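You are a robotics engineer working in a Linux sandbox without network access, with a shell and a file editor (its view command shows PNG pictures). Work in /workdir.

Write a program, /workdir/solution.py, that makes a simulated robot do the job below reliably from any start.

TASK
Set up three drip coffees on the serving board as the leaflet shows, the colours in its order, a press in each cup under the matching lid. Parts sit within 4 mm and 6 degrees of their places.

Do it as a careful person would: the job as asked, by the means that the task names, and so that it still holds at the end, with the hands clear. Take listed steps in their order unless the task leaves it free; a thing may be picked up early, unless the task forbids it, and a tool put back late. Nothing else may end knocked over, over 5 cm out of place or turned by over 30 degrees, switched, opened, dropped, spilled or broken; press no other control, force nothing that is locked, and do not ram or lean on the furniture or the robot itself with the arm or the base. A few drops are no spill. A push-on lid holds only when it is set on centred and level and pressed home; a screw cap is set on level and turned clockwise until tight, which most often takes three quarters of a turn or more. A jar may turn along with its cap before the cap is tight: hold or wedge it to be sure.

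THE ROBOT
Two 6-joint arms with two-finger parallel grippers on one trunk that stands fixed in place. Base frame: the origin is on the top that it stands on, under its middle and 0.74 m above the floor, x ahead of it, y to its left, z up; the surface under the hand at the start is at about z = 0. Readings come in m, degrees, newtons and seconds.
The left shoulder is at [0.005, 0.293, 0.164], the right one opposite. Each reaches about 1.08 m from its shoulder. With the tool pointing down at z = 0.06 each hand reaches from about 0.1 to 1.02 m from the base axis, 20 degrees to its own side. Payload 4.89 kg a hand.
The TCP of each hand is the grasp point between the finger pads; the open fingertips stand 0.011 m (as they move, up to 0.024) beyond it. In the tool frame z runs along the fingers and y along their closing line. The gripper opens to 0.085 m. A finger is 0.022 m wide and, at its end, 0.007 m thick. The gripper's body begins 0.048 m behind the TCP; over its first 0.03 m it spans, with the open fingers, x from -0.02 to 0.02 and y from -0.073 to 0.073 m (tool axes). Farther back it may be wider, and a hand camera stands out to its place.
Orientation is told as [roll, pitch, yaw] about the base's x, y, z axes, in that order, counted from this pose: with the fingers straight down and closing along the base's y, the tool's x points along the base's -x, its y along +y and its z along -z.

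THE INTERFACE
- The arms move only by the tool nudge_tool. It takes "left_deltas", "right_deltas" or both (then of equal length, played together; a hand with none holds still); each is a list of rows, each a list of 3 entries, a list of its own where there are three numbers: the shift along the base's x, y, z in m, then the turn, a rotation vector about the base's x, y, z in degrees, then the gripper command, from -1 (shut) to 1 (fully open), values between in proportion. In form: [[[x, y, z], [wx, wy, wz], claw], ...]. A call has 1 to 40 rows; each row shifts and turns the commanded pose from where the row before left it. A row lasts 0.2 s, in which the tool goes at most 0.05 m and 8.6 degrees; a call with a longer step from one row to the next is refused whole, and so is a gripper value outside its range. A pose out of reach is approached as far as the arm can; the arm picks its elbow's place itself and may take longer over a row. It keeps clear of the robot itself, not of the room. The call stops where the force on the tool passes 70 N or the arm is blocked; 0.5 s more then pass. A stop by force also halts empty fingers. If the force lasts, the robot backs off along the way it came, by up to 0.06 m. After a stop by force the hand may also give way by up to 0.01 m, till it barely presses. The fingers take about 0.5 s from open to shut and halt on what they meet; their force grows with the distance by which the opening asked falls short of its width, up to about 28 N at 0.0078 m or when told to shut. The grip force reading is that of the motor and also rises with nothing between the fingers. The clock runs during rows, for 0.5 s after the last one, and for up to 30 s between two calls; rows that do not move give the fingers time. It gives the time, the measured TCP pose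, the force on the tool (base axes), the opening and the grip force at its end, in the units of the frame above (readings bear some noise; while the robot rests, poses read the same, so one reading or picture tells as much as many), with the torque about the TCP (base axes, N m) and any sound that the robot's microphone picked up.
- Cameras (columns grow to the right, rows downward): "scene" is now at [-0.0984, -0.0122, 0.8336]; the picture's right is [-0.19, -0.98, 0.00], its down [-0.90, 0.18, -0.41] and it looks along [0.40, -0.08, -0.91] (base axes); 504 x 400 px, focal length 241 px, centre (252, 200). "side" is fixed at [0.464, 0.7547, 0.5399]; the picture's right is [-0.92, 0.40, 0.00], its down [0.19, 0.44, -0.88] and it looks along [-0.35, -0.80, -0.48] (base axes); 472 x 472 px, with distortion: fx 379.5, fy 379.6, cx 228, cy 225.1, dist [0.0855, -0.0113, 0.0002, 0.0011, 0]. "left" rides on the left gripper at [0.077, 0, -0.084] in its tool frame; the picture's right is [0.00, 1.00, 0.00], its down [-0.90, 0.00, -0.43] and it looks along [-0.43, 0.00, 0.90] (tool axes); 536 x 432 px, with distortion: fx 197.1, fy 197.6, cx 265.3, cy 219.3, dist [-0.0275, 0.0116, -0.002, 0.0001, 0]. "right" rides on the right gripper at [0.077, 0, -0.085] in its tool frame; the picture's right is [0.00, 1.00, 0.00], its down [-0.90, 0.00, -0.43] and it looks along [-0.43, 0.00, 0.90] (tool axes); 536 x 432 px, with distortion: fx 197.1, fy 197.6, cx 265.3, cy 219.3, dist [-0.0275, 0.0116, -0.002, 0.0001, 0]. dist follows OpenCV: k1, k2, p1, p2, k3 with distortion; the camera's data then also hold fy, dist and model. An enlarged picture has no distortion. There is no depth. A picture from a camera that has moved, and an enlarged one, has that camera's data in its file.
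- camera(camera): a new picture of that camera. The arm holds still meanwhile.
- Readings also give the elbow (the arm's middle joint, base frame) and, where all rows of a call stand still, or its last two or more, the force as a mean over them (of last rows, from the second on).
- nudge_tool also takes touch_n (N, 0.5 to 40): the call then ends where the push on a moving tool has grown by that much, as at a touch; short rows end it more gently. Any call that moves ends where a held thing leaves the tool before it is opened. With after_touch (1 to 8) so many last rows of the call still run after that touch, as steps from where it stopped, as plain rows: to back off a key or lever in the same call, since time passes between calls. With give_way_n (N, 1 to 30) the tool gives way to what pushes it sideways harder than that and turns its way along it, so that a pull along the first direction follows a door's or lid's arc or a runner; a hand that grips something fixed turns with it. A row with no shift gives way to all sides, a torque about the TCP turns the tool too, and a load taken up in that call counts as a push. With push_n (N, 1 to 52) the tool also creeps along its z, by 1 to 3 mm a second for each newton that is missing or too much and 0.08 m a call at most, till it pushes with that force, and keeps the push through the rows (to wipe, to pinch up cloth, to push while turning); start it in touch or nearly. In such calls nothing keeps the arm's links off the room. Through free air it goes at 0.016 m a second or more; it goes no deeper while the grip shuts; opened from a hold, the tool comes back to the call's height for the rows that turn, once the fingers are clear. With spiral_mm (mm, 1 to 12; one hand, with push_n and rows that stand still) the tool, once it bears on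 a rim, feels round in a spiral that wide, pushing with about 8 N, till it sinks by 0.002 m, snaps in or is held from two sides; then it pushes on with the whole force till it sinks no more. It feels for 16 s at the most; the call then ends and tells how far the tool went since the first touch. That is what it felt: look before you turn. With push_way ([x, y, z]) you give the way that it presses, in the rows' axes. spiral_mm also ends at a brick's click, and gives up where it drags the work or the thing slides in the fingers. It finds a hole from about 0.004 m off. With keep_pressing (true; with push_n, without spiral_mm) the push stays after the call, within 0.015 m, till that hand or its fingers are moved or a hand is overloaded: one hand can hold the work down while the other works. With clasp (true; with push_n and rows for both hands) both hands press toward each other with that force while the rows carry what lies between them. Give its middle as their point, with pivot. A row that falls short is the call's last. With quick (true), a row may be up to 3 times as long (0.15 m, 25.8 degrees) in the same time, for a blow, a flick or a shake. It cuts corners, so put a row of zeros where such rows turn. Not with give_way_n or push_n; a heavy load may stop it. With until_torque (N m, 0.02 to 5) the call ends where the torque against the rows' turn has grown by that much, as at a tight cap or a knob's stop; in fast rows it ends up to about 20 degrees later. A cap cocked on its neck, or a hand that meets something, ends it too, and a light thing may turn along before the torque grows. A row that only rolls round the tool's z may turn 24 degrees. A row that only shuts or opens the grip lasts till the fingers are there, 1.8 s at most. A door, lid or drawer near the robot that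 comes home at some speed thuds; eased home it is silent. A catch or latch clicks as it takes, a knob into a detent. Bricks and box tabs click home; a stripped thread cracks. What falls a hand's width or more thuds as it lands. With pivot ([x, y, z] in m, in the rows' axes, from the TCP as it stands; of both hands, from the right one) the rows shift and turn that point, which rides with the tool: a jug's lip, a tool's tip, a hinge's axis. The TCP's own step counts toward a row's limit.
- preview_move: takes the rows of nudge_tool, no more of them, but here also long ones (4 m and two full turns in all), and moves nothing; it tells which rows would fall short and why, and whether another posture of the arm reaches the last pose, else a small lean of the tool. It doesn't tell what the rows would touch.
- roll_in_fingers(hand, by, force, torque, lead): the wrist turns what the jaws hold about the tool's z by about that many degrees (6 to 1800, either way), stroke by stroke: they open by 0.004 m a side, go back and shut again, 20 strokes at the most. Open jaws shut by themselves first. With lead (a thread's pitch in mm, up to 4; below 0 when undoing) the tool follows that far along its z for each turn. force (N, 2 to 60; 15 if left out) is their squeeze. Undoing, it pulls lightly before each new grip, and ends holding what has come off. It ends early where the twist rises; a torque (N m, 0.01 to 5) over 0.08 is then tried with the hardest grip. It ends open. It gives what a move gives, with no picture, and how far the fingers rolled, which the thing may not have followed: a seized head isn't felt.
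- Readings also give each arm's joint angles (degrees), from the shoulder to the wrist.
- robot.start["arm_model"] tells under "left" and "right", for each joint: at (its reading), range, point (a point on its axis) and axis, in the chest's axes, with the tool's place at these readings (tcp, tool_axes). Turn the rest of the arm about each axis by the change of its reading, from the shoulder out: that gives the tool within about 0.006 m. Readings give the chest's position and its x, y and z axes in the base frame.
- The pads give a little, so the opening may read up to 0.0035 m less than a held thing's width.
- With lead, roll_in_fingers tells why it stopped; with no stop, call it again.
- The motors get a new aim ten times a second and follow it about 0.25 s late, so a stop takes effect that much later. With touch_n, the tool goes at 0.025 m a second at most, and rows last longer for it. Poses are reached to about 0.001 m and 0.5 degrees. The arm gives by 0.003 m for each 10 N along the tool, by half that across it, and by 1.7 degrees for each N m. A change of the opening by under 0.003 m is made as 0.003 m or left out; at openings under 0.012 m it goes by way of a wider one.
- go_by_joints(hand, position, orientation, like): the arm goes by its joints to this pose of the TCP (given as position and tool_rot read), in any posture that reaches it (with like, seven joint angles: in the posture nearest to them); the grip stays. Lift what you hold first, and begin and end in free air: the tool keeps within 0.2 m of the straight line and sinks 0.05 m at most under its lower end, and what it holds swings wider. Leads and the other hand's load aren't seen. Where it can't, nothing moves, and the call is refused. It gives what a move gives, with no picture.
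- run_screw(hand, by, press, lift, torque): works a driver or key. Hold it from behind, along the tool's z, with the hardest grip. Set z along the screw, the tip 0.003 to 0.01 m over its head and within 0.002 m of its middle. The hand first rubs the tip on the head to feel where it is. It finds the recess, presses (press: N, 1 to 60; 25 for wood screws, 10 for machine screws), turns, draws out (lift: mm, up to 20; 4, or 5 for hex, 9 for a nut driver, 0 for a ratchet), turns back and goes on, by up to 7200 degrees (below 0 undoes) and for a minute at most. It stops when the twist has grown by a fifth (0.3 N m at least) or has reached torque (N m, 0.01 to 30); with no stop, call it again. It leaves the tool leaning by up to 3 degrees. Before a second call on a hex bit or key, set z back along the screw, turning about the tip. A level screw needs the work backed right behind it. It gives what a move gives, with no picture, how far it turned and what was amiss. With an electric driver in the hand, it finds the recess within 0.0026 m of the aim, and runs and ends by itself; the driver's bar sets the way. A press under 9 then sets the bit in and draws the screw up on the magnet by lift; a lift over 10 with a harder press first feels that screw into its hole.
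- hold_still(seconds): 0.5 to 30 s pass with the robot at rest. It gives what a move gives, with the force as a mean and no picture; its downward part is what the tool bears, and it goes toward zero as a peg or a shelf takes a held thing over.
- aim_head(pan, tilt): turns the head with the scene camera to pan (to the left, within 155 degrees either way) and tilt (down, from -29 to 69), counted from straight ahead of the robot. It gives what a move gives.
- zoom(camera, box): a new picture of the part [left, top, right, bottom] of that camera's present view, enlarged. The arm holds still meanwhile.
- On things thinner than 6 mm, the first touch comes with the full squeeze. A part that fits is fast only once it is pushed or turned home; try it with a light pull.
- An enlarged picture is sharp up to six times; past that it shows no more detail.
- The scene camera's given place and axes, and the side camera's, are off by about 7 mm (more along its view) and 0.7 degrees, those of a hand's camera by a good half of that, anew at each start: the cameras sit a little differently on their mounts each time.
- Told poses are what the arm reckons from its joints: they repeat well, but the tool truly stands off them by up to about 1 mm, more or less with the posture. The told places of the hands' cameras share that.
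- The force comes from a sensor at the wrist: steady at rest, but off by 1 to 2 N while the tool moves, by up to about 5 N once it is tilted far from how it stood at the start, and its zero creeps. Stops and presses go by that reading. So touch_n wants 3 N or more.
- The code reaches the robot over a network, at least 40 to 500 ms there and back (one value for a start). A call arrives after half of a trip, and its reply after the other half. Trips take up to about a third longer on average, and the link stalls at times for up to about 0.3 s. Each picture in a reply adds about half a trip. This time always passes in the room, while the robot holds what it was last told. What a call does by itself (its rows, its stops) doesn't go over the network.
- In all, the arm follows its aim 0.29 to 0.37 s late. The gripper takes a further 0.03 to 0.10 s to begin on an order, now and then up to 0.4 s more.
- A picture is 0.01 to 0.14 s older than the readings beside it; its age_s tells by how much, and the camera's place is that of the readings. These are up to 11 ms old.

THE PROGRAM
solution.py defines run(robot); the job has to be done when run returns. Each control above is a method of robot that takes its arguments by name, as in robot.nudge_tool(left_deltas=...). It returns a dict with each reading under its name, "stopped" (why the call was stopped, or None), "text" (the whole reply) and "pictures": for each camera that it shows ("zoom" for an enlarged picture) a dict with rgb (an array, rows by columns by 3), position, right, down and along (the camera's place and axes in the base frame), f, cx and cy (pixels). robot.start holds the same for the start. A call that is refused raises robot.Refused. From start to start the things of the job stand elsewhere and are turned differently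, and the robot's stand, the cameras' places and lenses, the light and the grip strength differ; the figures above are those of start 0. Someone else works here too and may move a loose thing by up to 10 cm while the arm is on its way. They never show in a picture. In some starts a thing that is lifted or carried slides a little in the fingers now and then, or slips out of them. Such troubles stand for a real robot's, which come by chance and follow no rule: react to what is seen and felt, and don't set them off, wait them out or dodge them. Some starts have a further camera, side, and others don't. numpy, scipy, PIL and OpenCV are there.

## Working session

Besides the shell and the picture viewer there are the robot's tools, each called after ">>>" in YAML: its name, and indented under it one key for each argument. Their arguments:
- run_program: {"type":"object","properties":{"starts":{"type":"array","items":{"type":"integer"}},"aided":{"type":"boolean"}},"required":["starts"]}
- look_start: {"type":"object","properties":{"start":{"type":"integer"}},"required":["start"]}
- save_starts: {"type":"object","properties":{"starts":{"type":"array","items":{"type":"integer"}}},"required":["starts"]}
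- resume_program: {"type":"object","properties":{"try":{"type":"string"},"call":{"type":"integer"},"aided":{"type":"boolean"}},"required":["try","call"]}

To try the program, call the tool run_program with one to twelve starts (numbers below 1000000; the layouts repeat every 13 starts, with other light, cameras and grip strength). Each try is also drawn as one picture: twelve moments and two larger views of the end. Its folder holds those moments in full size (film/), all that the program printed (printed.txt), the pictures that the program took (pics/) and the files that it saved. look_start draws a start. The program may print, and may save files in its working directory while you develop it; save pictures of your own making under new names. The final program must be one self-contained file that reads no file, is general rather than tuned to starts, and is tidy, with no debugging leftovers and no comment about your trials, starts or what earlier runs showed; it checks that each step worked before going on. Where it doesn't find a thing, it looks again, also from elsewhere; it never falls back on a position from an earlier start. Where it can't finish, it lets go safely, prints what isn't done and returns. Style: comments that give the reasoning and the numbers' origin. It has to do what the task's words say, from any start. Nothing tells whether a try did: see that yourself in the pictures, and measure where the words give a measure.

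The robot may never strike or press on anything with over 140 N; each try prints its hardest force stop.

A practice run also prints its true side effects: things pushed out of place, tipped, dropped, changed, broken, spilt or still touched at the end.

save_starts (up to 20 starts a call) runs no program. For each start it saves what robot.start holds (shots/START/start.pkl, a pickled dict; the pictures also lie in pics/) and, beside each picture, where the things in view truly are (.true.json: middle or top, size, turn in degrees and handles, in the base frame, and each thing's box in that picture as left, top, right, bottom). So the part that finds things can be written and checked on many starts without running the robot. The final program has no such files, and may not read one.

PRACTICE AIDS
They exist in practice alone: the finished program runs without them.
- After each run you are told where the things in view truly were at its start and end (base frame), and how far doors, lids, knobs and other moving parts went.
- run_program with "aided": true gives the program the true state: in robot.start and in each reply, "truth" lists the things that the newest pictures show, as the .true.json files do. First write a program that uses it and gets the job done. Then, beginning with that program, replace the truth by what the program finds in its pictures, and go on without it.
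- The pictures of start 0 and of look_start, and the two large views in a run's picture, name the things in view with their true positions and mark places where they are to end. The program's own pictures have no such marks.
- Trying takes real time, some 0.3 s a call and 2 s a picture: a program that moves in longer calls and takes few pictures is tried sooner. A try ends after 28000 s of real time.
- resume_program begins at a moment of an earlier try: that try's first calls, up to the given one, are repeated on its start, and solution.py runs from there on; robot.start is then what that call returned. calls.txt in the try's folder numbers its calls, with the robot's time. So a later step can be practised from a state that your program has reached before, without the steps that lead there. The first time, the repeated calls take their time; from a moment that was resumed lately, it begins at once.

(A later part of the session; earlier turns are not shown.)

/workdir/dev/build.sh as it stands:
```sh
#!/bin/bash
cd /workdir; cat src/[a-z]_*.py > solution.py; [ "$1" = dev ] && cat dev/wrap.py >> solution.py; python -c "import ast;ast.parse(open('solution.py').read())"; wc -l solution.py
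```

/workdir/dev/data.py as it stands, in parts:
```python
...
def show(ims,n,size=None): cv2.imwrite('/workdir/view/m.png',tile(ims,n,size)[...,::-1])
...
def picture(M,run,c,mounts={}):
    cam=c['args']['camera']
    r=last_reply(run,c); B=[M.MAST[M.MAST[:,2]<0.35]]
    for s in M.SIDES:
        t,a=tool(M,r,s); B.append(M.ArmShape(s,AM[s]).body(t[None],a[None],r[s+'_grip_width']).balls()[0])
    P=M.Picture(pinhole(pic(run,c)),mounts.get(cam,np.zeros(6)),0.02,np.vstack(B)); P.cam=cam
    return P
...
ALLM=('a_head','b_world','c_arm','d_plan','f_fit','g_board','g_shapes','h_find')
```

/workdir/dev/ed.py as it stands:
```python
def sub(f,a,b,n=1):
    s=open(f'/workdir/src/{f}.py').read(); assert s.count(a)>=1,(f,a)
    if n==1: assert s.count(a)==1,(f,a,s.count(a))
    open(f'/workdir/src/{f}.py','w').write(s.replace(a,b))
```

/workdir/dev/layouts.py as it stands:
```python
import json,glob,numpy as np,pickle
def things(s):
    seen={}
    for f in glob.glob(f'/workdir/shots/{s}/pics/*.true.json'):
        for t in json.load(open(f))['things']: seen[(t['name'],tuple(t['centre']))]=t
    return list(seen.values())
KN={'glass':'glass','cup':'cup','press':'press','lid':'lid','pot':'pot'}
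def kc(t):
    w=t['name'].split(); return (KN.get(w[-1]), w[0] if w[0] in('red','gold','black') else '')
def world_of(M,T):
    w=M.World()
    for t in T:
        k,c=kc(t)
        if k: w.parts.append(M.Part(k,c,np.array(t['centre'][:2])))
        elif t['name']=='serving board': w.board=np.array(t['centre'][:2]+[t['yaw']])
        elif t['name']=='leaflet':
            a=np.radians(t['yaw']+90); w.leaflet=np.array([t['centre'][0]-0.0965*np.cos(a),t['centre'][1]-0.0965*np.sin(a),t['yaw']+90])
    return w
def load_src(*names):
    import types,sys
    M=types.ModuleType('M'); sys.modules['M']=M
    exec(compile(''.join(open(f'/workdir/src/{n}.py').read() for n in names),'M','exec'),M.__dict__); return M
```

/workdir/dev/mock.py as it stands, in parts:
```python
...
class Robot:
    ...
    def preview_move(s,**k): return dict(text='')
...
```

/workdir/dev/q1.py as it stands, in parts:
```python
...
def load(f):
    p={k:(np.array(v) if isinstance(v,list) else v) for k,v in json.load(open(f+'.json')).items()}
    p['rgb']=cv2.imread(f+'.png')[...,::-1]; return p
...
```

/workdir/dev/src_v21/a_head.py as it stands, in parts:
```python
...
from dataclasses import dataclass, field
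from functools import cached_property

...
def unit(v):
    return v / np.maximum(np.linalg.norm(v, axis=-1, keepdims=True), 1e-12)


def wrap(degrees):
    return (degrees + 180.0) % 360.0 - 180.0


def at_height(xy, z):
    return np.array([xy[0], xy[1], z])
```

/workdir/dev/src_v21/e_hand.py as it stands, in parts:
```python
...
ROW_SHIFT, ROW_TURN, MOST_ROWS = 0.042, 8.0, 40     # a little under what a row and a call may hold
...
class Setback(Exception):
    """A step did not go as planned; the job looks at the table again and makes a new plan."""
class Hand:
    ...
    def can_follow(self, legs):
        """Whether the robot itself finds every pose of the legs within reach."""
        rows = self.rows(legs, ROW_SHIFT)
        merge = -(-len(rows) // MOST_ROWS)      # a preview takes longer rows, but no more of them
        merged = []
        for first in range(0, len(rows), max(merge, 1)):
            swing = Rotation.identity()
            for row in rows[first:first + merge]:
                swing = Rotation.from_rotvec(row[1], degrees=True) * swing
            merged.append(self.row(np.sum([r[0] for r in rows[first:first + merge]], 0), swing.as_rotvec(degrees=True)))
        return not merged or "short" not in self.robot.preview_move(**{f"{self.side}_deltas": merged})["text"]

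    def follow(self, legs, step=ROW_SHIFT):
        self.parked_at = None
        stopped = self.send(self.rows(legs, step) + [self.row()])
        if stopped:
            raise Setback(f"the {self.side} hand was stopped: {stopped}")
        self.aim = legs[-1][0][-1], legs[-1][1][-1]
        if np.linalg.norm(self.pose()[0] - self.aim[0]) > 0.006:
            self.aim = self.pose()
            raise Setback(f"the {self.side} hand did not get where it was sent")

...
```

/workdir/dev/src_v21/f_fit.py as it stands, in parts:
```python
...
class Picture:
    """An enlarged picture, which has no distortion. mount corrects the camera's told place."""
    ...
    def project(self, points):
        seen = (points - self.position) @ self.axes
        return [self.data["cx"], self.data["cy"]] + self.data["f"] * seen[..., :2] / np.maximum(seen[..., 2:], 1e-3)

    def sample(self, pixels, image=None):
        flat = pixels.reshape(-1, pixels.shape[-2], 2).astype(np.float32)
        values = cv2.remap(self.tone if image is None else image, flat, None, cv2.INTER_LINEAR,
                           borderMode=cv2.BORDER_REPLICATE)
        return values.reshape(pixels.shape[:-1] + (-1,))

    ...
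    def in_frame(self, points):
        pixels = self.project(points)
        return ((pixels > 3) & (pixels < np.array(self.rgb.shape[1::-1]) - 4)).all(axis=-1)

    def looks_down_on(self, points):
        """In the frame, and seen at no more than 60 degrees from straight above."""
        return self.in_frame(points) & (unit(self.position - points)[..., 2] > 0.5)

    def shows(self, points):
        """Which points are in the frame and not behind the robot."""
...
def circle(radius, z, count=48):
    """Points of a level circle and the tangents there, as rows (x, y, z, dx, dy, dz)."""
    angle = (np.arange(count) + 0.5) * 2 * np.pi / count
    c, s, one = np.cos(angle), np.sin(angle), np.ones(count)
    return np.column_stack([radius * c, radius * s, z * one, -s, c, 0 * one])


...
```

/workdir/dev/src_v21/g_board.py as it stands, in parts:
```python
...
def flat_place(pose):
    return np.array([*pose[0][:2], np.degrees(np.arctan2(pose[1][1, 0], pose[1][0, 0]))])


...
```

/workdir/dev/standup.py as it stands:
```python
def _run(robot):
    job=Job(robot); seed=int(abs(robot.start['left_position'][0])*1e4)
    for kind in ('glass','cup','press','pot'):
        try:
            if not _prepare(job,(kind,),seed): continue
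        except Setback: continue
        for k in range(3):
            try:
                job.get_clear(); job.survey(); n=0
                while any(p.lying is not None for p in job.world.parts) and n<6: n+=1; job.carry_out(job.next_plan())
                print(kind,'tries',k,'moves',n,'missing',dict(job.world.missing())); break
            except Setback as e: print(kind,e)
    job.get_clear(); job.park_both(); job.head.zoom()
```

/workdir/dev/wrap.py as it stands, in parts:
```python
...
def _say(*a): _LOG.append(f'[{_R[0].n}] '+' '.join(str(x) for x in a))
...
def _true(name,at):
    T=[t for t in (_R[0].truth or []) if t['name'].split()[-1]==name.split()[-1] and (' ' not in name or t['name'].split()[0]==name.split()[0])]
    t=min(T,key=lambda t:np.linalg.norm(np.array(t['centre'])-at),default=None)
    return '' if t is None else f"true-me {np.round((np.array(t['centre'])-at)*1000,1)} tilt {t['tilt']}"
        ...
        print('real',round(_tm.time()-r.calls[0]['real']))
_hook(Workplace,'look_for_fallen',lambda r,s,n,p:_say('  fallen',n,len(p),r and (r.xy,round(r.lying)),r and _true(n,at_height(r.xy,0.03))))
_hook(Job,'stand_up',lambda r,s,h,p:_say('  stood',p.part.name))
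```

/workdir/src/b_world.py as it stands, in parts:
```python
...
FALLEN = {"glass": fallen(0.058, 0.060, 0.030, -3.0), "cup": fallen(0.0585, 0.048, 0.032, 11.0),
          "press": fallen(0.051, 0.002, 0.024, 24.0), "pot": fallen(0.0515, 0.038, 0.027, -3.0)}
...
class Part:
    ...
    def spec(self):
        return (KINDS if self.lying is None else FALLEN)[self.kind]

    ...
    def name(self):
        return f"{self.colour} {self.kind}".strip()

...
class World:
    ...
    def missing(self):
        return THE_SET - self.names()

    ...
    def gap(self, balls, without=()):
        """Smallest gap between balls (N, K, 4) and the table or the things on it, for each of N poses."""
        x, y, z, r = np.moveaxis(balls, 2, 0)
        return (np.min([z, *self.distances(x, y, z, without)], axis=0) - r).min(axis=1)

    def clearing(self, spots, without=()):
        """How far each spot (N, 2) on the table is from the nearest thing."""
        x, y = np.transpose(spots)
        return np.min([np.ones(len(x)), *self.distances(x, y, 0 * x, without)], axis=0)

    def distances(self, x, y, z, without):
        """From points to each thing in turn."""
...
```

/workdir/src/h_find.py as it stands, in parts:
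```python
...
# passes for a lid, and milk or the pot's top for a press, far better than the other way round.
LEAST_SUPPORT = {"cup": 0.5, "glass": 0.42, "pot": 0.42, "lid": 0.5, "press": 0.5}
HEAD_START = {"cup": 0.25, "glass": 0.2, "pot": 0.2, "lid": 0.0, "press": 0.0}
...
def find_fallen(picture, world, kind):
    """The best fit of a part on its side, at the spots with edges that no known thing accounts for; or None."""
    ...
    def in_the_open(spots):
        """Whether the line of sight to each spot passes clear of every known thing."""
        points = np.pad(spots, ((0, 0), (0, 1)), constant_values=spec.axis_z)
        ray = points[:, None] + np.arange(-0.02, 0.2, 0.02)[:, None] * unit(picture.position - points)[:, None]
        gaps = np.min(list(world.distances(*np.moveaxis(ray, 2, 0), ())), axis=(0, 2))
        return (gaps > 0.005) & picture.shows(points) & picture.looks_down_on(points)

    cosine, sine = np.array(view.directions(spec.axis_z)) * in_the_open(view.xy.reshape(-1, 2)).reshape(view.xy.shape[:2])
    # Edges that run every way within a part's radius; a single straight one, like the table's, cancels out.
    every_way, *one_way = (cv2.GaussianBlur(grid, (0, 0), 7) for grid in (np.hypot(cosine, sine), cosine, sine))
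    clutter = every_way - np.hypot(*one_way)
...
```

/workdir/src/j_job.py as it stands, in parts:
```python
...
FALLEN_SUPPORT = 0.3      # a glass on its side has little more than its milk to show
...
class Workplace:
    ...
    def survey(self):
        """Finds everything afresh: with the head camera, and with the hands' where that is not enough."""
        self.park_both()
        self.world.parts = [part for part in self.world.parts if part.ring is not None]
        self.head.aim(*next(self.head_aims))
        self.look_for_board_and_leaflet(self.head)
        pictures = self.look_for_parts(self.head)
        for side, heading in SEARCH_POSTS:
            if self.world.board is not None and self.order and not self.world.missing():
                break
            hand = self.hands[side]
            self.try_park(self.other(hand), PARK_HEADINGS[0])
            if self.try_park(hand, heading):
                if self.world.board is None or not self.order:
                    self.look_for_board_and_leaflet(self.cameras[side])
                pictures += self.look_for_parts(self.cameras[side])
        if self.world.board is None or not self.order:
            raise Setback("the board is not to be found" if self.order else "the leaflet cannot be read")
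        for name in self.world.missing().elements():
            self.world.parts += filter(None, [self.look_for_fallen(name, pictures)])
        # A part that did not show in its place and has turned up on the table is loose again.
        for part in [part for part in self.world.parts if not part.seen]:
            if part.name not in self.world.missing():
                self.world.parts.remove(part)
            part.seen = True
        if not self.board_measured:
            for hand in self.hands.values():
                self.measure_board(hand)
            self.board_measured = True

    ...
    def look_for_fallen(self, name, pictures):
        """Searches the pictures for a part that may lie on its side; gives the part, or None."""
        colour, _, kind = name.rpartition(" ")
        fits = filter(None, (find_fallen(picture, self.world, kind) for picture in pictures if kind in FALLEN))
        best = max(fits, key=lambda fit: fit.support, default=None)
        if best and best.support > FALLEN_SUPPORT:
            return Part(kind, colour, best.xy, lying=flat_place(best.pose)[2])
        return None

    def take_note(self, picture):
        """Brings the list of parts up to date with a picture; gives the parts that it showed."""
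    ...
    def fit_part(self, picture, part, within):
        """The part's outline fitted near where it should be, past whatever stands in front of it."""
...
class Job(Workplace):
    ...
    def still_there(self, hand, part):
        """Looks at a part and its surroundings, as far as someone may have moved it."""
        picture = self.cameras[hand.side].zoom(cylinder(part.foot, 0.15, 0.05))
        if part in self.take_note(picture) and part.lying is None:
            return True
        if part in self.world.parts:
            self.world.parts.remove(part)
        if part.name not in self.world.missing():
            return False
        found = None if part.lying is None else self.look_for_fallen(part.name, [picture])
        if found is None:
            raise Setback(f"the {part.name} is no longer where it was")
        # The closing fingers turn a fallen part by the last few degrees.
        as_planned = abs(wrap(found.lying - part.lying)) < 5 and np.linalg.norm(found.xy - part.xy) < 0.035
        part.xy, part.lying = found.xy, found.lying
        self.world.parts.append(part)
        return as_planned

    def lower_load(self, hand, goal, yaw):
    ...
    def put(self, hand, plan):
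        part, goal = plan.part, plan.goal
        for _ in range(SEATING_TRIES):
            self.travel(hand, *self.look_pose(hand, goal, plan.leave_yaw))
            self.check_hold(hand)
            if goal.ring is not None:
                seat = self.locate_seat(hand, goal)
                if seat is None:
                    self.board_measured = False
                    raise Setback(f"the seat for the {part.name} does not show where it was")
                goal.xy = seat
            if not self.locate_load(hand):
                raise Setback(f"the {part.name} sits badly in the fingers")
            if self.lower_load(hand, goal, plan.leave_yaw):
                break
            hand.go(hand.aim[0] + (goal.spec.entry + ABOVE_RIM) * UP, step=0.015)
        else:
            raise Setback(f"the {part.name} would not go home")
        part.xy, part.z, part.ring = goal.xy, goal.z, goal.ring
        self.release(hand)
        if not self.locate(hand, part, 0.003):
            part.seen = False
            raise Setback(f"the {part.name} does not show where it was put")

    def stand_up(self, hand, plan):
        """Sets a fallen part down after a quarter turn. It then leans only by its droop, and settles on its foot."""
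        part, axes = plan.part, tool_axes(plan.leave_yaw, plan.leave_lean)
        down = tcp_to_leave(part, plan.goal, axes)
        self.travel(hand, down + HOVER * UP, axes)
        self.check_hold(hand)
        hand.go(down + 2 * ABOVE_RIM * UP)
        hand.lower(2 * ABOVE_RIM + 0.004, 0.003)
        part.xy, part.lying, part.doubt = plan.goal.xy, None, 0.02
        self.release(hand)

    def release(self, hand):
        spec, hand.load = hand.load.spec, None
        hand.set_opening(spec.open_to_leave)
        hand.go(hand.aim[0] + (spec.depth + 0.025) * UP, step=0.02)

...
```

```bash
cd /workdir && python - <<'E'
import sys; sys.path.insert(0,'dev')
from ed import sub
sub('a_head','from functools import cached_property','from functools import cached_property, reduce')
sub('b_world','''        return (np.min([z, *self.distances(x, y, z, without)], axis=0) - r).min(axis=1)''',
'''        return (reduce(np.minimum, self.distances(x, y, z, without), z) - r).min(axis=1)''')
sub('b_world','''    def clearing(self, spots, without=()):
        """How far each spot (N, 2) on the table is from the nearest thing."""
        x, y = np.transpose(spots)
        return np.min([np.ones(len(x)), *self.distances(x, y, 0 * x, without)], axis=0)
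''','''    def clearing(self, spots, without=(), height=0.0):
        """How far each spot (N, 2), on the table or at a height, is from the nearest thing."""
        x, y = np.transpose(spots)
        return reduce(np.minimum, self.distances(x, y, height + 0 * x, without), np.ones(len(x)))
''')
sub('h_find','''        points = np.pad(spots, ((0, 0), (0, 1)), constant_values=spec.axis_z)
        ray = points[:, None] + np.arange(-0.02, 0.2, 0.02)[:, None] * unit(picture.position - points)[:, None]
        gaps = np.min(list(world.distances(*np.moveaxis(ray, 2, 0), ())), axis=(0, 2))
        return (gaps > 0.005) & picture.shows(points) & picture.looks_down_on(points)
''','''        points = np.pad(spots, ((0, 0), (0, 1)), constant_values=spec.axis_z)
        clear = picture.looks_down_on(points)
        for step in np.arange(-0.02, 0.2, 0.02):
            on_ray = points[clear] + step * unit(picture.position - points[clear])
            clear[clear] = world.clearing(on_ray[:, :2], height=on_ray[:, 2]) > 0.005
        clear[clear] = picture.shows(points[clear])
        return clear
''')
sub('h_find','"glass": 0.42, "pot": 0.42,','"glass": 0.42, "pot": 0.52,')
sub('e_hand','''        """Whether the robot itself finds every pose of the legs within reach."""
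        rows = self.rows(legs, ROW_SHIFT)
        merge = -(-len(rows) // MOST_ROWS)      # a preview takes longer rows, but no more of them
        merged = []
        for first in range(0, len(rows), max(merge, 1)):
            swing = Rotation.identity()
            for row in rows[first:first + merge]:
                swing = Rotation.from_rotvec(row[1], degrees=True) * swing
            merged.append(self.row(np.sum([r[0] for r in rows[first:first + merge]], 0), swing.as_rotvec(degrees=True)))
        return not merged or "short" not in self.robot.preview_move(**{f"{self.side}_deltas": merged})["text"]
''','''        """Whether the robot itself finds every pose of the legs within reach.

        A preview takes longer rows than a move, but no more of them. So a long way is checked stretch
        by stretch, each after ten long rows that lead up to it.
        """
        rows, stretch = self.rows(legs, ROW_SHIFT), MOST_ROWS - 10
        for first in range(0, len(rows), stretch):
            lead_in = [self.merged(rows[k:k + first // 10]) for k in range(0, first, first // 10)] if first else []
            preview = self.robot.preview_move(**{f"{self.side}_deltas": lead_in + rows[first:first + stretch]})
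            if "short" in preview["text"]:
                return False
        return True

    def merged(self, rows):
        """One row that ends where these do."""
        swing = Rotation.identity()
        for row in rows:
            swing = Rotation.from_rotvec(row[1], degrees=True) * swing
        return self.row(np.sum([row[0] for row in rows], axis=0), swing.as_rotvec(degrees=True))
''')
sub('j_job','''        part.xy, part.lying, part.doubt = plan.goal.xy, None, 0.02
        self.release(hand)
''','''        self.release(hand)
        part.xy, part.lying, part.doubt = plan.goal.xy, None, 0.02
''')
sub('j_job','''        if part in self.take_note(picture) and part.lying is None:
            return True
        if part in self.world.parts:
            self.world.parts.remove(part)
        if part.name not in self.world.missing():
            return False
        found = None if part.lying is None else self.look_for_fallen(part.name, [picture])
        if found is None:
            raise Setback(f"the {part.name} is no longer where it was")
        # The closing fingers turn a fallen part by the last few degrees.
        as_planned = abs(wrap(found.lying - part.lying)) < 5 and np.linalg.norm(found.xy - part.xy) < 0.035
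        part.xy, part.lying = found.xy, found.lying
        self.world.parts.append(part)
        return as_planned
''','''        shown = self.take_note(picture)
        if part.lying is None and part in shown:
            return True
        if part.lying is not None and part in self.world.parts:
            fit = self.fit_part(picture, part, 0.03)
            if fit.support > FALLEN_SUPPORT:
                planned, part.xy, part.lying = part.lying, fit.xy, flat_place(fit.pose)[2]
                return abs(wrap(part.lying - planned)) < 7      # the closing fingers turn it by that much
        if part in self.world.parts:
            self.world.parts.remove(part)
        if part.name in self.world.missing():
            raise Setback(f"the {part.name} is no longer where it was")
        return False
''')
sub('j_job','''        """Searches the pictures for a part that may lie on its side; gives the part, or None."""
        colour, _, kind = name.rpartition(" ")
        fits = filter(None, (find_fallen(picture, self.world, kind) for picture in pictures if kind in FALLEN))
        best = max(fits, key=lambda fit: fit.support, default=None)
        if best and best.support > FALLEN_SUPPORT:
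            return Part(kind, colour, best.xy, lying=flat_place(best.pose)[2])
        return None
''','''        """Searches the pictures for a part that may lie on its side, and notes it down if it shows.

        In its best view it has a support of 0.55 or more; other clutter reaches 0.35 to 0.5.
        """
        colour, _, kind = name.rpartition(" ")
        best, to_beat = None, 0.42
        for fit in filter(None, (find_fallen(picture, self.world, kind) for picture in pictures if kind in FALLEN)):
            if fit.support > to_beat:
                best, to_beat = fit, fit.support
            if to_beat > 0.57:
                break
        if best:
            self.world.parts.append(Part(kind, colour, best.xy, lying=flat_place(best.pose)[2]))
''')
sub('j_job','''            self.world.parts += filter(None, [self.look_for_fallen(name, pictures)])
''','''            self.look_for_fallen(name, pictures)
''')
s=open('dev/wrap.py').read()
s=s.replace("""_say('  fallen',n,len(p),r and (r.xy,round(r.lying)),r and _true(n,at_height(r.xy,0.03))))""","""_say('  fallen',n,len(p),[(q.xy,round(q.lying),_true(n,at_height(q.xy,0.03))) for q in s.world.parts if q.lying is not None and q.name==n]))""")
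open('dev/wrap.py','w').write(s)
E
cat dev/mock.py
```

```text
"""Runs the job's planning on a kinematic stand-in for the robot, with the true places for vision."""
import sys,time,copy; sys.path.insert(0,'/workdir/dev')
from data import *
from layouts import things,world_of
from multiprocessing import Pool
from scipy.spatial.transform import Rotation as R
np.set_printoptions(precision=3,suppress=True,linewidth=200)
M=load_src(*ALLM,'e_hand','i_camera','j_job')
class Robot:
    Refused=RuntimeError
    def __init__(s,st): s.start=st; s.r={k:v for k,v in st.items() if k!='pictures'}; s.r.update(stopped=None,text=''); s.rows=0; s.held=None
    def preview_move(s,**k): return dict(text='')
    def nudge_tool(s,touch_n=None,**k):
        (name,rows),=k.items(); h=name[:-7]; r=s.r=dict(s.r)
        for sh,sw,g in rows:
            r[h+'_position']=np.array(r[h+'_position'])+sh
            r[h+'_tool_rot']=(R.from_rotvec(sw,degrees=True)*R.from_euler('xyz',r[h+'_tool_rot'],degrees=True)).as_euler('xyz',degrees=True)
            o=(g+1)/2*0.085; p=s.job.plan
            r[h+'_grip_width']=max(o,p.part.spec.width) if p and p.side==h else o
        s.rows+=len(rows); return r
class Job(M.Job):
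    def survey(s): s.park_both()
    def still_there(s,h,p): return True
    def locate(s,h,p,w): return True
    def locate_seat(s,h,g): return g.xy
    def locate_load(s,h): return True
    def inspect(s): s.park_both()
    def lower_load(s,hand,goal,yaw):
        over=hand.pose_for_load(M.at_height(goal.xy,hand.load_pose()[0][2]),yaw); hand.go(*over); hand.go(*hand.pose_for_load(goal.foot,yaw)); return True
    def next_plan(s):
        p=M.Job.next_plan(s); s.log.append(p); return p
def random_world(seed):
    rng=np.random.default_rng(seed); w=world_of(M,things(seed%13)); parts=w.parts; w.parts=[]
    w.board=w.board+rng.normal(size=3)*[0.01,0.02,3]
    for p in parts:
        for _ in range(1000):
            xy=p.xy+rng.uniform(-1,1,2)*0.07
            if w.clearing([xy])[0]>p.spec.blocks[0][0]+0.03 and min(np.linalg.norm(xy-b) for b in ((0.06,0.42),(0.06,-0.42)))>0.125 and np.linalg.norm(xy)>0.11 and 0<xy[0]<0.53: break
        p.xy=xy; w.parts.append(p)
    return w
def one(seed):
    st=pickle.load(open(f'/workdir/shots/{seed%13}/start.pkl','rb')); rb=Robot(st); j=rb.job=Job(rb); j.log=[]; j.park_both()
    w=world_of(M,things(seed)) if seed<13 else random_world(seed)
    j.world.parts,j.world.board,j.world.leaflet=w.parts,w.board,w.leaflet; j.order=['gold','black','red']; out=[]; t0=time.time()
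    if seed>=1000:
        rng=np.random.default_rng(seed); kind=list(M.FALLEN)[seed%4]; j.order=['gold','black','red']
        for g in j.open_places():
            if g.kind==kind: break
            p=[p for p in j.world.loose() if p.name==g.name][0]; p.xy,p.z,p.ring=g.xy,g.z,g.ring
        p=rng.choice([p for p in j.world.loose() if p.kind==kind])
        for _ in range(1000):
            xy=p.xy+rng.uniform(-1,1,2)*0.15; az=rng.uniform(-180,180); mid=xy+(M.KINDS[kind].height/2-M.FALLEN[kind].hold)*M.turn('z',az)[:2,0]
            if j.world.clearing([mid],[p])[0]>0.04 and min(np.linalg.norm(mid-b) for b in ((0.06,0.42),(0.06,-0.42)))>0.115 and np.linalg.norm(mid)>0.09 and -0.03<mid[0] and abs(mid[1])<0.68: break
        p.xy,p.lying=xy,az; clear=j.world.clearing([mid],[p])[0]
        for k in range(3):
          try:
            j.get_clear(); j.park_both()
            while p.lying is not None and len(j.log)<8: j.carry_out(j.next_plan())
          except M.Setback as e:
            out.append(str(e))
            if 'neither' in str(e): break
        if p.lying is not None:
          for side in M.SIDES:
            for lean,ll in M.LEANS_TO_STAND_UP:
              ax=M.tool_axes(M.yaws_to_take(p,lean),lean); g=[]
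              for rise in (0,0.14):
                b=j.planner.shapes[side].body(p.foot+M.grasp_offset(p.spec,ax)+rise*M.UP,ax,0.082)
                g.append([b.reached[0]-.5,M.gap_between(b.hand,b.root)[0]-.027,M.gap_between(b.balls(),M.MAST[None])[0]-.004,j.world.gap(b.grip,[p])[0]-.004,j.world.gap(b.bulk)[0]-.004])
              g=np.min(g,0); out.append(side[0]+str(int(lean))+':'+''.join(c+(str(int(-v*1000)) if c!='R' else '') for c,v in zip('ROMGB',g) if v<0))
        return f'{seed} {"ok" if p.lying is None else "FAIL"} {kind} {xy} az {az:.0f} clear {clear:.3f} t {time.time()-t0:.0f} {[(q.part.name,q.side[0],int(q.take_lean)) for q in j.log]} {out}',None
    for k in range(6):
        try: j.get_clear(); j.work(); break
        except M.Setback as e: out.append(f'{e} ({j.plan.part.name if j.plan else ""}{" held" if j.hands[j.busy].load else ""})')
    return f'{seed} {"ok" if not j.open_places() else "FAIL"} moves {j.moves} rows {rb.rows} t {time.time()-t0:.0f} leans {[int(p.take_lean) for p in j.log]} {out}',j if __name__!='__main__' else None
if __name__=='__main__':
    with Pool(2) as p:
        for r,_ in p.imap(one,eval(sys.argv[1])): print(r,flush=True)
```

```bash
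cd /workdir && grep -n "reduce" src/*.py && sed -n '/def look_for_fallen/,/def take_note/p;/def still_there/,/def lower_load/p' src/j_job.py && export OMP_NUM_THREADS=1 OPENBLAS_NUM_THREADS=1 && time python dev/mock.py "range(13)"
```

```text
src/a_head.py:18:from functools import cached_property, reduce
src/b_world.py:118:        return (reduce(np.minimum, self.distances(x, y, z, without), z) - r).min(axis=1)
src/b_world.py:123:        return reduce(np.minimum, self.distances(x, y, height + 0 * x, without), np.ones(len(x)))
    def look_for_fallen(self, name, pictures):
        """Searches the pictures for a part that may lie on its side, and notes it down if it shows.

        In its best view it has a support of 0.55 or more; other clutter reaches 0.35 to 0.5.
        """
        colour, _, kind = name.rpartition(" ")
        best, to_beat = None, 0.42
        for fit in filter(None, (find_fallen(picture, self.world, kind) for picture in pictures if kind in FALLEN)):
            if fit.support > to_beat:
                best, to_beat = fit, fit.support
            if to_beat > 0.57:
                break
        if best:
            self.world.parts.append(Part(kind, colour, best.xy, lying=flat_place(best.pose)[2]))

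    def take_note(self, picture):
    def still_there(self, hand, part):
        """Looks at a part and its surroundings, as far as someone may have moved it."""
        picture = self.cameras[hand.side].zoom(cylinder(part.foot, 0.15, 0.05))
        shown = self.take_note(picture)
        if part.lying is None and part in shown:
            return True
        if part.lying is not None and part in self.world.parts:
            fit = self.fit_part(picture, part, 0.03)
            if fit.support > FALLEN_SUPPORT:
                planned, part.xy, part.lying = part.lying, fit.xy, flat_place(fit.pose)[2]
                return abs(wrap(part.lying - planned)) < 7      # the closing fingers turn it by that much
        if part in self.world.parts:
            self.world.parts.remove(part)
        if part.name in self.world.missing():
            raise Setback(f"the {part.name} is no longer where it was")
        return False

    def lower_load(self, hand, goal, yaw):
0 ok moves 13 rows 1138 t 21 leans [0, 0, 0, 0, 0, 36, 0, 0, 12, 0, 12, 0, 24] []
1 ok moves 14 rows 1112 t 25 leans [0, 0, 36, 0, 0, 0, 0, 0, 36, 0, 0, 0, 0, 0] []
2 ok moves 14 rows 1192 t 20 leans [0, 0, 12, 0, 0, 12, 0, 0, 36, 0, 0, 0, 0, 24] []
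3 ok moves 14 rows 1283 t 24 leans [0, 0, 12, 0, 0, 0, 0, 12, 36, 0, 0, 0, 0, 12] []
4 ok moves 13 rows 1039 t 37 leans [0, 0, 12, 0, 0, 0, 0, 0, 0, 0, 12, 36, 12] []
5 ok moves 14 rows 1184 t 20 leans [0, 0, 12, 0, 0, 0, 0, 0, 36, 0, 0, 0, 0, 0] []
6 ok moves 13 rows 994 t 17 leans [0, 0, 24, 0, 0, 12, 0, 0, 12, 0, 0, 0, 24] []
7 ok moves 13 rows 1126 t 15 leans [0, 0, 0, 0, 0, 0, 0, 0, 12, 0, 0, 24, 0] []
8 ok moves 14 rows 1193 t 23 leans [0, 0, 36, 0, 0, 12, 0, 12, 36, 0, 0, 0, 24, 0] []
9 ok moves 13 rows 1164 t 16 leans [0, 0, 24, 0, 0, 12, 0, 0, 12, 0, 0, 0, 24] []
10 ok moves 13 rows 1103 t 19 leans [0, 12, 24, 0, 0, 0, 0, 0, 0, 0, 0, 36, 0] []
11 ok moves 13 rows 1139 t 19 leans [0, 36, 36, 0, 0, 0, 0, 0, 0, 0, 0, 12, 24] []
12 ok moves 14 rows 1111 t 15 leans [0, 0, 0, 0, 0, 0, 0, 0, 24, 0, 0, 0, 0, 0] []
real	2m23.666s
user	4m21.670s
sys	0m1.247s
```

```bash
cd /workdir && dev/build.sh dev && cat dev/topple.py dev/standup.py >> solution.py && tail -22 solution.py | head -8
```

```text
1882 solution.py
def _prepare(job,names,seed):
    rng=np.random.default_rng(seed); job.survey(); real=list(job.world.parts); done=[]
    for kind in names:
        for part in rng.permutation([p for p in real if p.kind==kind]):
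            try:
                if part in job.world.parts and _topple(job,part,rng): done.append(job.world.parts[-5].xy); break
            except Setback:
                job.get_clear(); break
```

>>> run_program:
  starts: [3,5,10,12]
  aided: true

```text
start 3: the program did not end by itself; ended at 734 s after 455 calls; force stops 0; side effects: none; picture: runs/025_start3/film.png
truly, at the start (base frame, m): serving board middle [0.252, -0.149, 0.01], turned -94.0 degrees; coffee glass middle [0.209, 0.093, 0.039], turned -89.0 degrees; gold phin cup middle [0.315, 0.103, 0.032], turned -75.0 degrees; phin press middle [0.291, -0.406, 0.023], turned 91.0 degrees; gold phin lid middle [0.004, -0.221, 0.019], turned -110.0 degrees; coffee glass middle [0.176, 0.257, 0.039], turned 91.0 degrees; black phin cup middle [0.463, 0.275, 0.032], turned 96.0 degrees; phin press middle [0.111, -0.236, 0.023], turned -40.0 degrees; black phin lid middle [0.466, -0.408, 0.019], turned -22.0 degrees; coffee glass middle [0.311, 0.379, 0.039], turned -173.0 degrees; red phin cup middle [0.423, -0.034, 0.032], turned 23.0 degrees; phin press middle [0.179, -0.492, 0.023], turned 160.0 degrees; red phin lid middle [0.254, -0.593, 0.019], turned -15.0 degrees; sugar pot middle [0.426, -0.26, 0.031], turned 56.0 degrees; leaflet middle [0.64, -0.088, 0.133], turned -89.0 degrees
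truly, at the end (base frame, m): serving board middle [0.252, -0.149, 0.01], turned -94.0 degrees; coffee glass middle [0.209, 0.093, 0.039], turned -89.0 degrees; gold phin cup middle [0.315, 0.103, 0.032], turned -75.0 degrees; phin press middle [0.291, -0.406, 0.023], turned 91.0 degrees; gold phin lid middle [0.004, -0.221, 0.019], turned -110.0 degrees; coffee glass middle [0.418, 0.168, 0.039], turned 24.0 degrees; black phin cup middle [0.474, 0.386, 0.032], turned 6.0 degrees; phin press middle [0.305, 0.242, 0.015], turned -47.0 degrees; black phin lid middle [0.466, -0.408, 0.019], turned -22.0 degrees; coffee glass middle [0.311, 0.379, 0.039], turned -173.0 degrees; red phin cup middle [0.423, -0.034, 0.032], turned 23.0 degrees; phin press middle [0.179, -0.492, 0.023], turned 160.0 degrees; red phin lid middle [0.254, -0.593, 0.019], turned -15.0 degrees; sugar pot middle [0.426, -0.26, 0.031], turned 56.0 degrees; leaflet middle [0.64, -0.088, 0.133], turned -89.0 degrees
glass tries 0 moves 1 missing {}
cup the left hand was stopped: stopped in row 6 (left hand): the held thing left the tool; the commanded pose is now the measured one
cup tries 1 moves 1 missing {}

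start 5: the program ran to its end; ended at 2000 s after 1030 calls; force stops 0; side effects: phin cup1 on the floor; picture: runs/025_start5/film.png
truly, at the start (base frame, m): serving board middle [0.239, 0.088, 0.01], turned -89.0 degrees; coffee glass middle [0.383, 0.433, 0.039], turned 177.0 degrees; gold phin cup middle [0.363, 0.317, 0.032], turned 152.0 degrees; phin press middle [0.116, -0.005, 0.023], turned 116.0 degrees; gold phin lid middle [0.361, -0.075, 0.019], turned -23.0 degrees; coffee glass middle [0.04, 0.169, 0.039], turned 99.0 degrees; black phin cup middle [0.45, 0.551, 0.032], turned 20.0 degrees; phin press middle [0.233, -0.219, 0.023], turned -59.0 degrees; black phin lid middle [0.357, -0.192, 0.019], turned 80.0 degrees; coffee glass middle [0.246, 0.362, 0.039], turned -89.0 degrees; red phin cup middle [0.422, 0.159, 0.032], turned 147.0 degrees; phin press middle [0.162, -0.34, 0.023], turned -179.0 degrees; red phin lid middle [0.124, -0.098, 0.019], turned 86.0 degrees; sugar pot middle [0.401, 0.028, 0.031], turned 5.0 degrees; leaflet middle [0.646, 0.078, 0.133], turned -86.0 degrees
truly, at the end (base frame, m): serving board middle [0.239, 0.088, 0.01], turned -89.0 degrees; coffee glass middle [0.334, -0.404, 0.039], turned 166.0 degrees; gold phin cup middle [0.363, 0.317, 0.032], turned 152.0 degrees; phin press middle [0.397, 0.498, 0.023], turned -85.0 degrees; gold phin lid middle [0.361, -0.075, 0.019], turned -23.0 degrees; coffee glass middle [0.04, 0.169, 0.039], turned 99.0 degrees; black phin cup middle [0.756, -0.636, -0.708], turned 106.0 degrees; phin press middle [0.233, -0.219, 0.023], turned -59.0 degrees; black phin lid middle [0.357, -0.192, 0.019], turned 80.0 degrees; coffee glass middle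 [0.246, 0.362, 0.039], turned -89.0 degrees; red phin cup middle [0.422, 0.159, 0.032], turned 147.0 degrees; phin press middle [0.162, -0.34, 0.023], turned -179.0 degrees; red phin lid middle [0.124, -0.098, 0.019], turned 86.0 degrees; sugar pot middle [0.459, -0.042, 0.031], turned 115.0 degrees; burner ear middle [0.24, -0.926, 0.05], turned 90.0 degrees; burner ear middle [0.239, -1.004, 0.05], turned -90.0 degrees
glass tries 0 moves 1 missing {}
cup the board does not show clearly to the left hand
cup the black cup is no longer where it was
cup the black cup is no longer where it was
press the black cup is no longer where it was
press the black cup is no longer where it was
press the black cup is no longer where it was
pot the black cup is no longer where it was
pot the black cup is no longer where it was
pot the black cup is no longer where it was
real 2809

start 10: the program ran to its end; ended at 1005 s after 550 calls; force stops 0; side effects: none; picture: runs/025_start10/film.png
truly, at the start (base frame, m): serving board middle [0.287, -0.025, 0.01], turned -99.0 degrees; coffee glass middle [0.202, 0.275, 0.039], turned -135.0 degrees; gold phin cup middle [0.143, 0.081, 0.032], turned 97.0 degrees; phin press middle [0.048, -0.104, 0.023], turned 118.0 degrees; gold phin lid middle [0.468, -0.06, 0.019], turned 107.0 degrees; coffee glass middle [0.222, 0.411, 0.039], turned 81.0 degrees; black phin cup middle [0.343, 0.264, 0.032], turned 44.0 degrees; phin press middle [0.421, -0.459, 0.023], turned 170.0 degrees; black phin lid middle [0.384, -0.305, 0.019], turned -39.0 degrees; coffee glass middle [0.486, 0.395, 0.039], turned -57.0 degrees; red phin cup middle [0.44, 0.119, 0.032], turned -28.0 degrees; phin press middle [0.06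, -0.266, 0.023], turned -33.0 degrees; red phin lid middle [0.197, -0.474, 0.019], turned 162.0 degrees; sugar pot middle [0.424, -0.177, 0.031], turned 153.0 degrees; leaflet middle [0.649, 0.021, 0.133], turned -93.0 degrees
truly, at the end (base frame, m): serving board middle [0.287, -0.025, 0.01], turned -99.0 degrees; coffee glass middle [0.341, 0.474, 0.039], turned -72.0 degrees; gold phin cup middle [0.186, 0.08, 0.032], turned -180.0 degrees; phin press middle [0.048, -0.104, 0.023], turned 118.0 degrees; gold phin lid middle [0.468, -0.06, 0.019], turned 107.0 degrees; coffee glass middle [0.222, 0.411, 0.039], turned 81.0 degrees; black phin cup middle [0.343, 0.264, 0.032], turned 44.0 degrees; phin press middle [0.421, -0.459, 0.023], turned 170.0 degrees; black phin lid middle [0.384, -0.305, 0.019], turned -39.0 degrees; coffee glass middle [0.486, 0.395, 0.039], turned -57.0 degrees; red phin cup middle [0.44, 0.119, 0.032], turned -28.0 degrees; phin press middle [0.317, -0.531, 0.023], turned -102.0 degrees; red phin lid middle [0.197, -0.474, 0.019], turned 162.0 degrees; sugar pot middle [0.419, -0.204, 0.031], turned -118.0 degrees
glass tries 0 moves 1 missing {}
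cup tries 0 moves 1 missing {}
press tries 0 moves 1 missing {}
pot tries 0 moves 1 missing {}
real 1411

start 12: the program ran to its end; ended at 1190 s after 572 calls; force stops 0; side effects: phin press0 on the floor; phin sugar broken; spilled 46 ml or g; something was spilt; picture: runs/025_start12/film.png
truly, at the start (base frame, m): serving board middle [0.242, 0.101, 0.01], turned -91.0 degrees; coffee glass middle [0.109, 0.148, 0.039], turned 144.0 degrees; gold phin cup middle [0.409, 0.033, 0.032], turned 104.0 degrees; phin press middle [0.502, -0.017, 0.023], turned -99.0 degrees; gold phin lid middle [0.326, -0.22, 0.019], turned -82.0 degrees; coffee glass middle [0.294, 0.493, 0.039], turned 168.0 degrees; black phin cup middle [0.504, 0.47, 0.032], turned -63.0 degrees; phin press middle [0.149, -0.244, 0.023], turned -66.0 degrees; black phin lid middle [0.402, -0.089, 0.019], turned 91.0 degrees; coffee glass middle [0.287, 0.403, 0.039], turned -25.0 degrees; red phin cup middle [0.428, 0.183, 0.032], turned -157.0 degrees; phin press middle [0.223, -0.371, 0.023], turned -142.0 degrees; red phin lid middle [0.444, -0.377, 0.019], turned 62.0 degrees; sugar pot middle [0.41, -0.244, 0.031], turned -95.0 degrees; leaflet middle [0.657, 0.086, 0.133], turned -88.0 degrees
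truly, at the end (base frame, m): serving board middle [0.242, 0.101, 0.01], turned -91.0 degrees; coffee glass middle [0.109, 0.148, 0.039], turned 144.0 degrees; gold phin cup middle [0.409, 0.033, 0.032], turned 104.0 degrees; phin press middle [0.368, -1.26, -0.725], turned -178.0 degrees; gold phin lid middle [0.326, -0.22, 0.019], turned -82.0 degrees; coffee glass middle [0.294, 0.493, 0.039], turned 168.0 degrees; black phin cup middle [0.457, 0.483, 0.032], turned 36.0 degrees; phin press middle [0.149, -0.244, 0.023], turned -66.0 degrees; black phin lid middle [0.402, -0.089, 0.019], turned 91.0 degrees; coffee glass middle [0.335, 0.399, 0.039], turned 7.0 degrees; red phin cup middle [0.428, 0.183, 0.032], turned -157.0 degrees; phin press middle [0.223, -0.371, 0.023], turned -142.0 degrees; red phin lid middle [0.444, -0.377, 0.019], turned 62.0 degrees; sugar pot middle [6.313, 2.525, -60.748], turned 135.0 degrees; burner ear middle [0.24, -0.926, 0.05], turned 90.0 degrees; burner ear middle [0.239, -1.004, 0.05], turned -90.0 degrees
glass tries 0 moves 1 missing {}
cup tries 0 moves 1 missing {}
press tries 0 moves 0 missing {'press': 1}
pot the press is no longer where it was
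pot tries 1 moves 0 missing {'press': 1, 'pot': 1}
real 1709
```

```bash
cd /workdir; ls runs/025_start3; tail -5 runs/025_start3/calls.txt | cut -c1-200; tail -3 runs/024_start3/calls.txt | cut -c1-200; for r in 025_start5 025_start12 025_start10; do echo == $r; grep -E "TOPPLED|fallen|PLAN|SETBACK|stood|take |!!" runs/$r/log.txt | grep -v preview | cut -c1-190 | head -32; done
```

```text
calls.txt
film
film.png
pics
printed.txt
solution.py
451 723.7 s preview_move
452 728.4 s nudge_tool
453 728.6 s zoom
454 729.5 s zoom
455 734.2 s zoom
275 475.5 s zoom
276 476.8 s zoom
277 477.3 s zoom
== 025_start5
[54]   take True 0.0568
[61] TOPPLED glass [ 0.42 -0.4 ] -140.0
[128]   fallen glass 38 [(array([ 0.4195, -0.4003]), 41, 'true-me [-15.5 -12.7  -1. ] tilt 87')]
[128] PLAN glass [ 0.4195 -0.4003] -> None [ 0.34 -0.4 ] left park 120.0 lean -32.0 220.71482129106562 30.0 1.0
[144]   take True 0.0563
[151]   stood glass
[181]   take True 0.0596
[188]   !! nudge_tool heard: thud
[189] TOPPLED black cup [ 0.42 -0.52] -90.0
[217]   fallen black cup 18 [(array([0.2455, 0.1172]), -179, 'true-me [ 510.5 -753.2 -738. ] tilt 0')]
[225] SETBACK the board does not show clearly to the left hand
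[290]   fallen black cup 38 [(array([0.1736, 0.7595]), -90, 'true-me [  582.4 -1395.5  -738. ] tilt 0')]
[314] PLAN black cup [0.1736 0.7595] -> None [0.34 0.52] left park 120.0 lean -16.0 89.61220917792261 90.0 1.1
[320] SETBACK the black cup is no longer where it was
[385]   fallen black cup 38 [(array([0.4047, 0.7609]), -90, 'true-me [  351.3 -1396.9  -738. ] tilt 0')]
[385] PLAN black cup [0.4047 0.7609] -> None [0.42 0.52] left park 120.0 lean -32.0 89.97608743795838 90.0 0.2
[390] SETBACK the black cup is no longer where it was
[455]   fallen black cup 38 [(array([0.2793, 0.7604]), -90, 'true-me [  476.7 -1396.4  -738. ] tilt 0')]
[467]   take True 0.012
[473] TOPPLED press [0.46 0.4 ] 120.0
[538]   fallen press 38 [(array([0.447 , 0.4201]), -60, 'true-me [ 12.  -15.1 -15. ] tilt 114')]
[538]   fallen black cup 38 [(array([ 0.4602, -0.5606]), 90, 'true-me [ 295.8  -75.4 -738. ] tilt 0')]
[538] PLAN press [0.447  0.4201] -> None [0.46 0.48] left park 120.0 lean -32.0 119.71193517901571 120.0 0.6
[551]   take True 0.0504
[557]   stood press
[557] PLAN black cup [ 0.4602 -0.5606] -> None [ 0.46 -0.48] right park 120.0 lean -32.0 270.2227005059969 -90.0 0.9
[562] SETBACK the black cup is no longer where it was
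[626]   fallen press 37 [(array([0.4468, 0.5198]), 122, 'true-me [-20.8  21.2 -15. ] tilt 114')]
[626]   fallen black cup 37 [(array([0.4055, 0.7606]), -90, 'true-me [  350.5 -1396.6  -738. ] tilt 0')]
[626] PLAN press [0.4468 0.5198] -> None [0.38 0.52] left park 120.0 lean -32.0 302.2583284936992 -50.0 1.1
[640]   take True 0.0501
[646]   stood press
== 025_start12
[49]   take True 0.0563
[55] TOPPLED glass [0.38 0.36] 120.0
[118]   fallen glass 36 [(array([0.3942, 0.3641]), -58, 'true-me [-10.2  18.9  -2. ] tilt 87')]
[118] PLAN glass [0.3942 0.3641] -> None [0.34 0.4 ] left park 120.0 lean -32.0 122.49706807147535 20.0 0.7
[129]   take True 0.057
[135]   stood glass
[158]   take True 0.0595
[164] TOPPLED black cup [0.42 0.44] 160.0
[227]   fallen black cup 36 [(array([0.4268, 0.4291]), -18, 'true-me [-2.8  9.9  5. ] tilt 101')]
[227] PLAN black cup [0.4268 0.4291] -> None [0.46 0.48] left park 120.0 lean -32.0 161.5448367585299 130.0 0.8
[241]   take True 0.0602
[247]   stood black cup
[272]   take True 0.0115
[296]   !! nudge_tool heard: thud, thud, thud
[297] TOPPLED press [ 0.42 -0.52] -90.0
[362]   fallen press 36 []
[425]   fallen press 36 []
[434]   take True 0.0506
[439]   !! nudge_tool heard: crash
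[440] TOPPLED pot [ 0.42 -0.52] -120.0
[503]   fallen press 36 [(array([ 0.4978, -0.6774]), 89, 'true-me [-274.8  306.4   -7. ] tilt 0')]
[503]   fallen pot 36 [(array([ 0.3505, -0.6901]), -90, 'true-me [  5962.5   3215.1 -60778. ] tilt 105')]
[503] PLAN press [ 0.4978 -0.6774] -> None [ 0.46 -0.52] right park 120.0 lean -32.0 268.7666832591316 -90.0 1.6
[506] SETBACK the press is no longer where it was
[569]   fallen press 36 []
[569]   fallen pot 36 []
== 025_start10
[64]   take True 0.0585
[70] TOPPLED glass [0.34 0.4 ] 140.0
[133]   fallen glass 36 [(array([0.3543, 0.4025]), -38, 'true-me [-17.3  11.5  -1. ] tilt 87')]
[133] PLAN glass [0.3543 0.4025] -> None [0.34 0.48] left park 120.0 lean -32.0 141.63547320843247 90.0 0.7
[144]   take True 0.0571
[150]   stood glass
[186]   take True 0.0596
[192] TOPPLED gold cup [0.18 0.16] 20.0
[256]   fallen gold cup 36 [(array([0.1593, 0.1721]), -159, 'true-me [11.7 -2.1  5. ] tilt 101')]
[256] PLAN gold cup [0.1593 0.1721] -> None [0.18 0.08] left park 120.0 lean -32.0 21.255809933334177 20.0 0.4
[267]   take True 0.0577
[273]   stood gold cup
[309]   take True 0.012
[315] TOPPLED press [ 0.34 -0.4 ] -120.0
[382]   fallen press 36 [(array([ 0.3672, -0.4361]), 75, 'true-me [-15.2  23.1 -15. ] tilt 114')]
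[382] PLAN press [ 0.3672 -0.4361] -> None [ 0.34 -0.52] right park 120.0 lean 52.0 74.74143565065572 70.0 6.2
[392]   take True 0.0501
[398]   stood press
[456]   take True 0.0515
[463] TOPPLED pot [ 0.34 -0.4 ] -170.0
[527]   fallen pot 37 [(array([ 0.3437, -0.416 ]), 8, 'true-me [-15.7   4.   -3. ] tilt 82')]
[527] PLAN pot [ 0.3437 -0.416 ] -> None [ 0.42 -0.2 ] right park 120.0 lean -32.0 187.67857915917563 80.0 0.9
[539]   take True 0.0512
[547]   stood pot
```

```bash
cd /workdir && cat > dev/t_table.py <<'E'
import sys; sys.path.insert(0,'/workdir/dev')
from data import *
from layouts import things
M=load_src(*ALLM); ims=[]
for s in range(13):
    st=pickle.load(open(f'/workdir/shots/{s}/start.pkl','rb'))
    P=M.Picture(st['pictures']['scene'],np.zeros(6),0.02,np.zeros((0,4)))
    X,Y=np.meshgrid(np.arange(0.85,-0.25,-0.004),np.arange(0.95,-0.95,-0.004),indexing='ij')
    pts=np.dstack([X,Y,0*X]); im=P.sample(P.project(pts),P.rgb).copy(); im[~P.in_frame(pts)]=0
    uv=lambda x,y:(int((0.95-y)/0.004),int((0.85-x)/0.004))
    cv2.rectangle(im,uv(0.46,0.52),uv(0.1,-0.52),(0,255,0),1)
    for t in things(s):
        if kc(t)[0]: cv2.circle(im,uv(*t['centre'][:2]),3,(255,0,255),-1)
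    cv2.putText(im,str(s),(5,20),0,0.7,(255,255,0),2); ims.append(im)
show(ims,3)
E
python dev/t_table.py; ls runs/025_start3/pics | tail -4; cat runs/025_start3/pics/$(ls runs/025_start3/pics | grep json | tail -1) | head -c 600
```

```text
497_zoom.json
497_zoom.png
498_zoom.json
498_zoom.png
{"position": [0.2238, -0.2164, 0.4425], "right": [-0.3326, 0.9431, 0.0002], "down": [0.8518, 0.3004, 0.429], "along": [0.4046, 0.1429, -0.9033], "f": 464.5, "cx": -109.2, "cy": 333.0, "age_s": 0.024}
```

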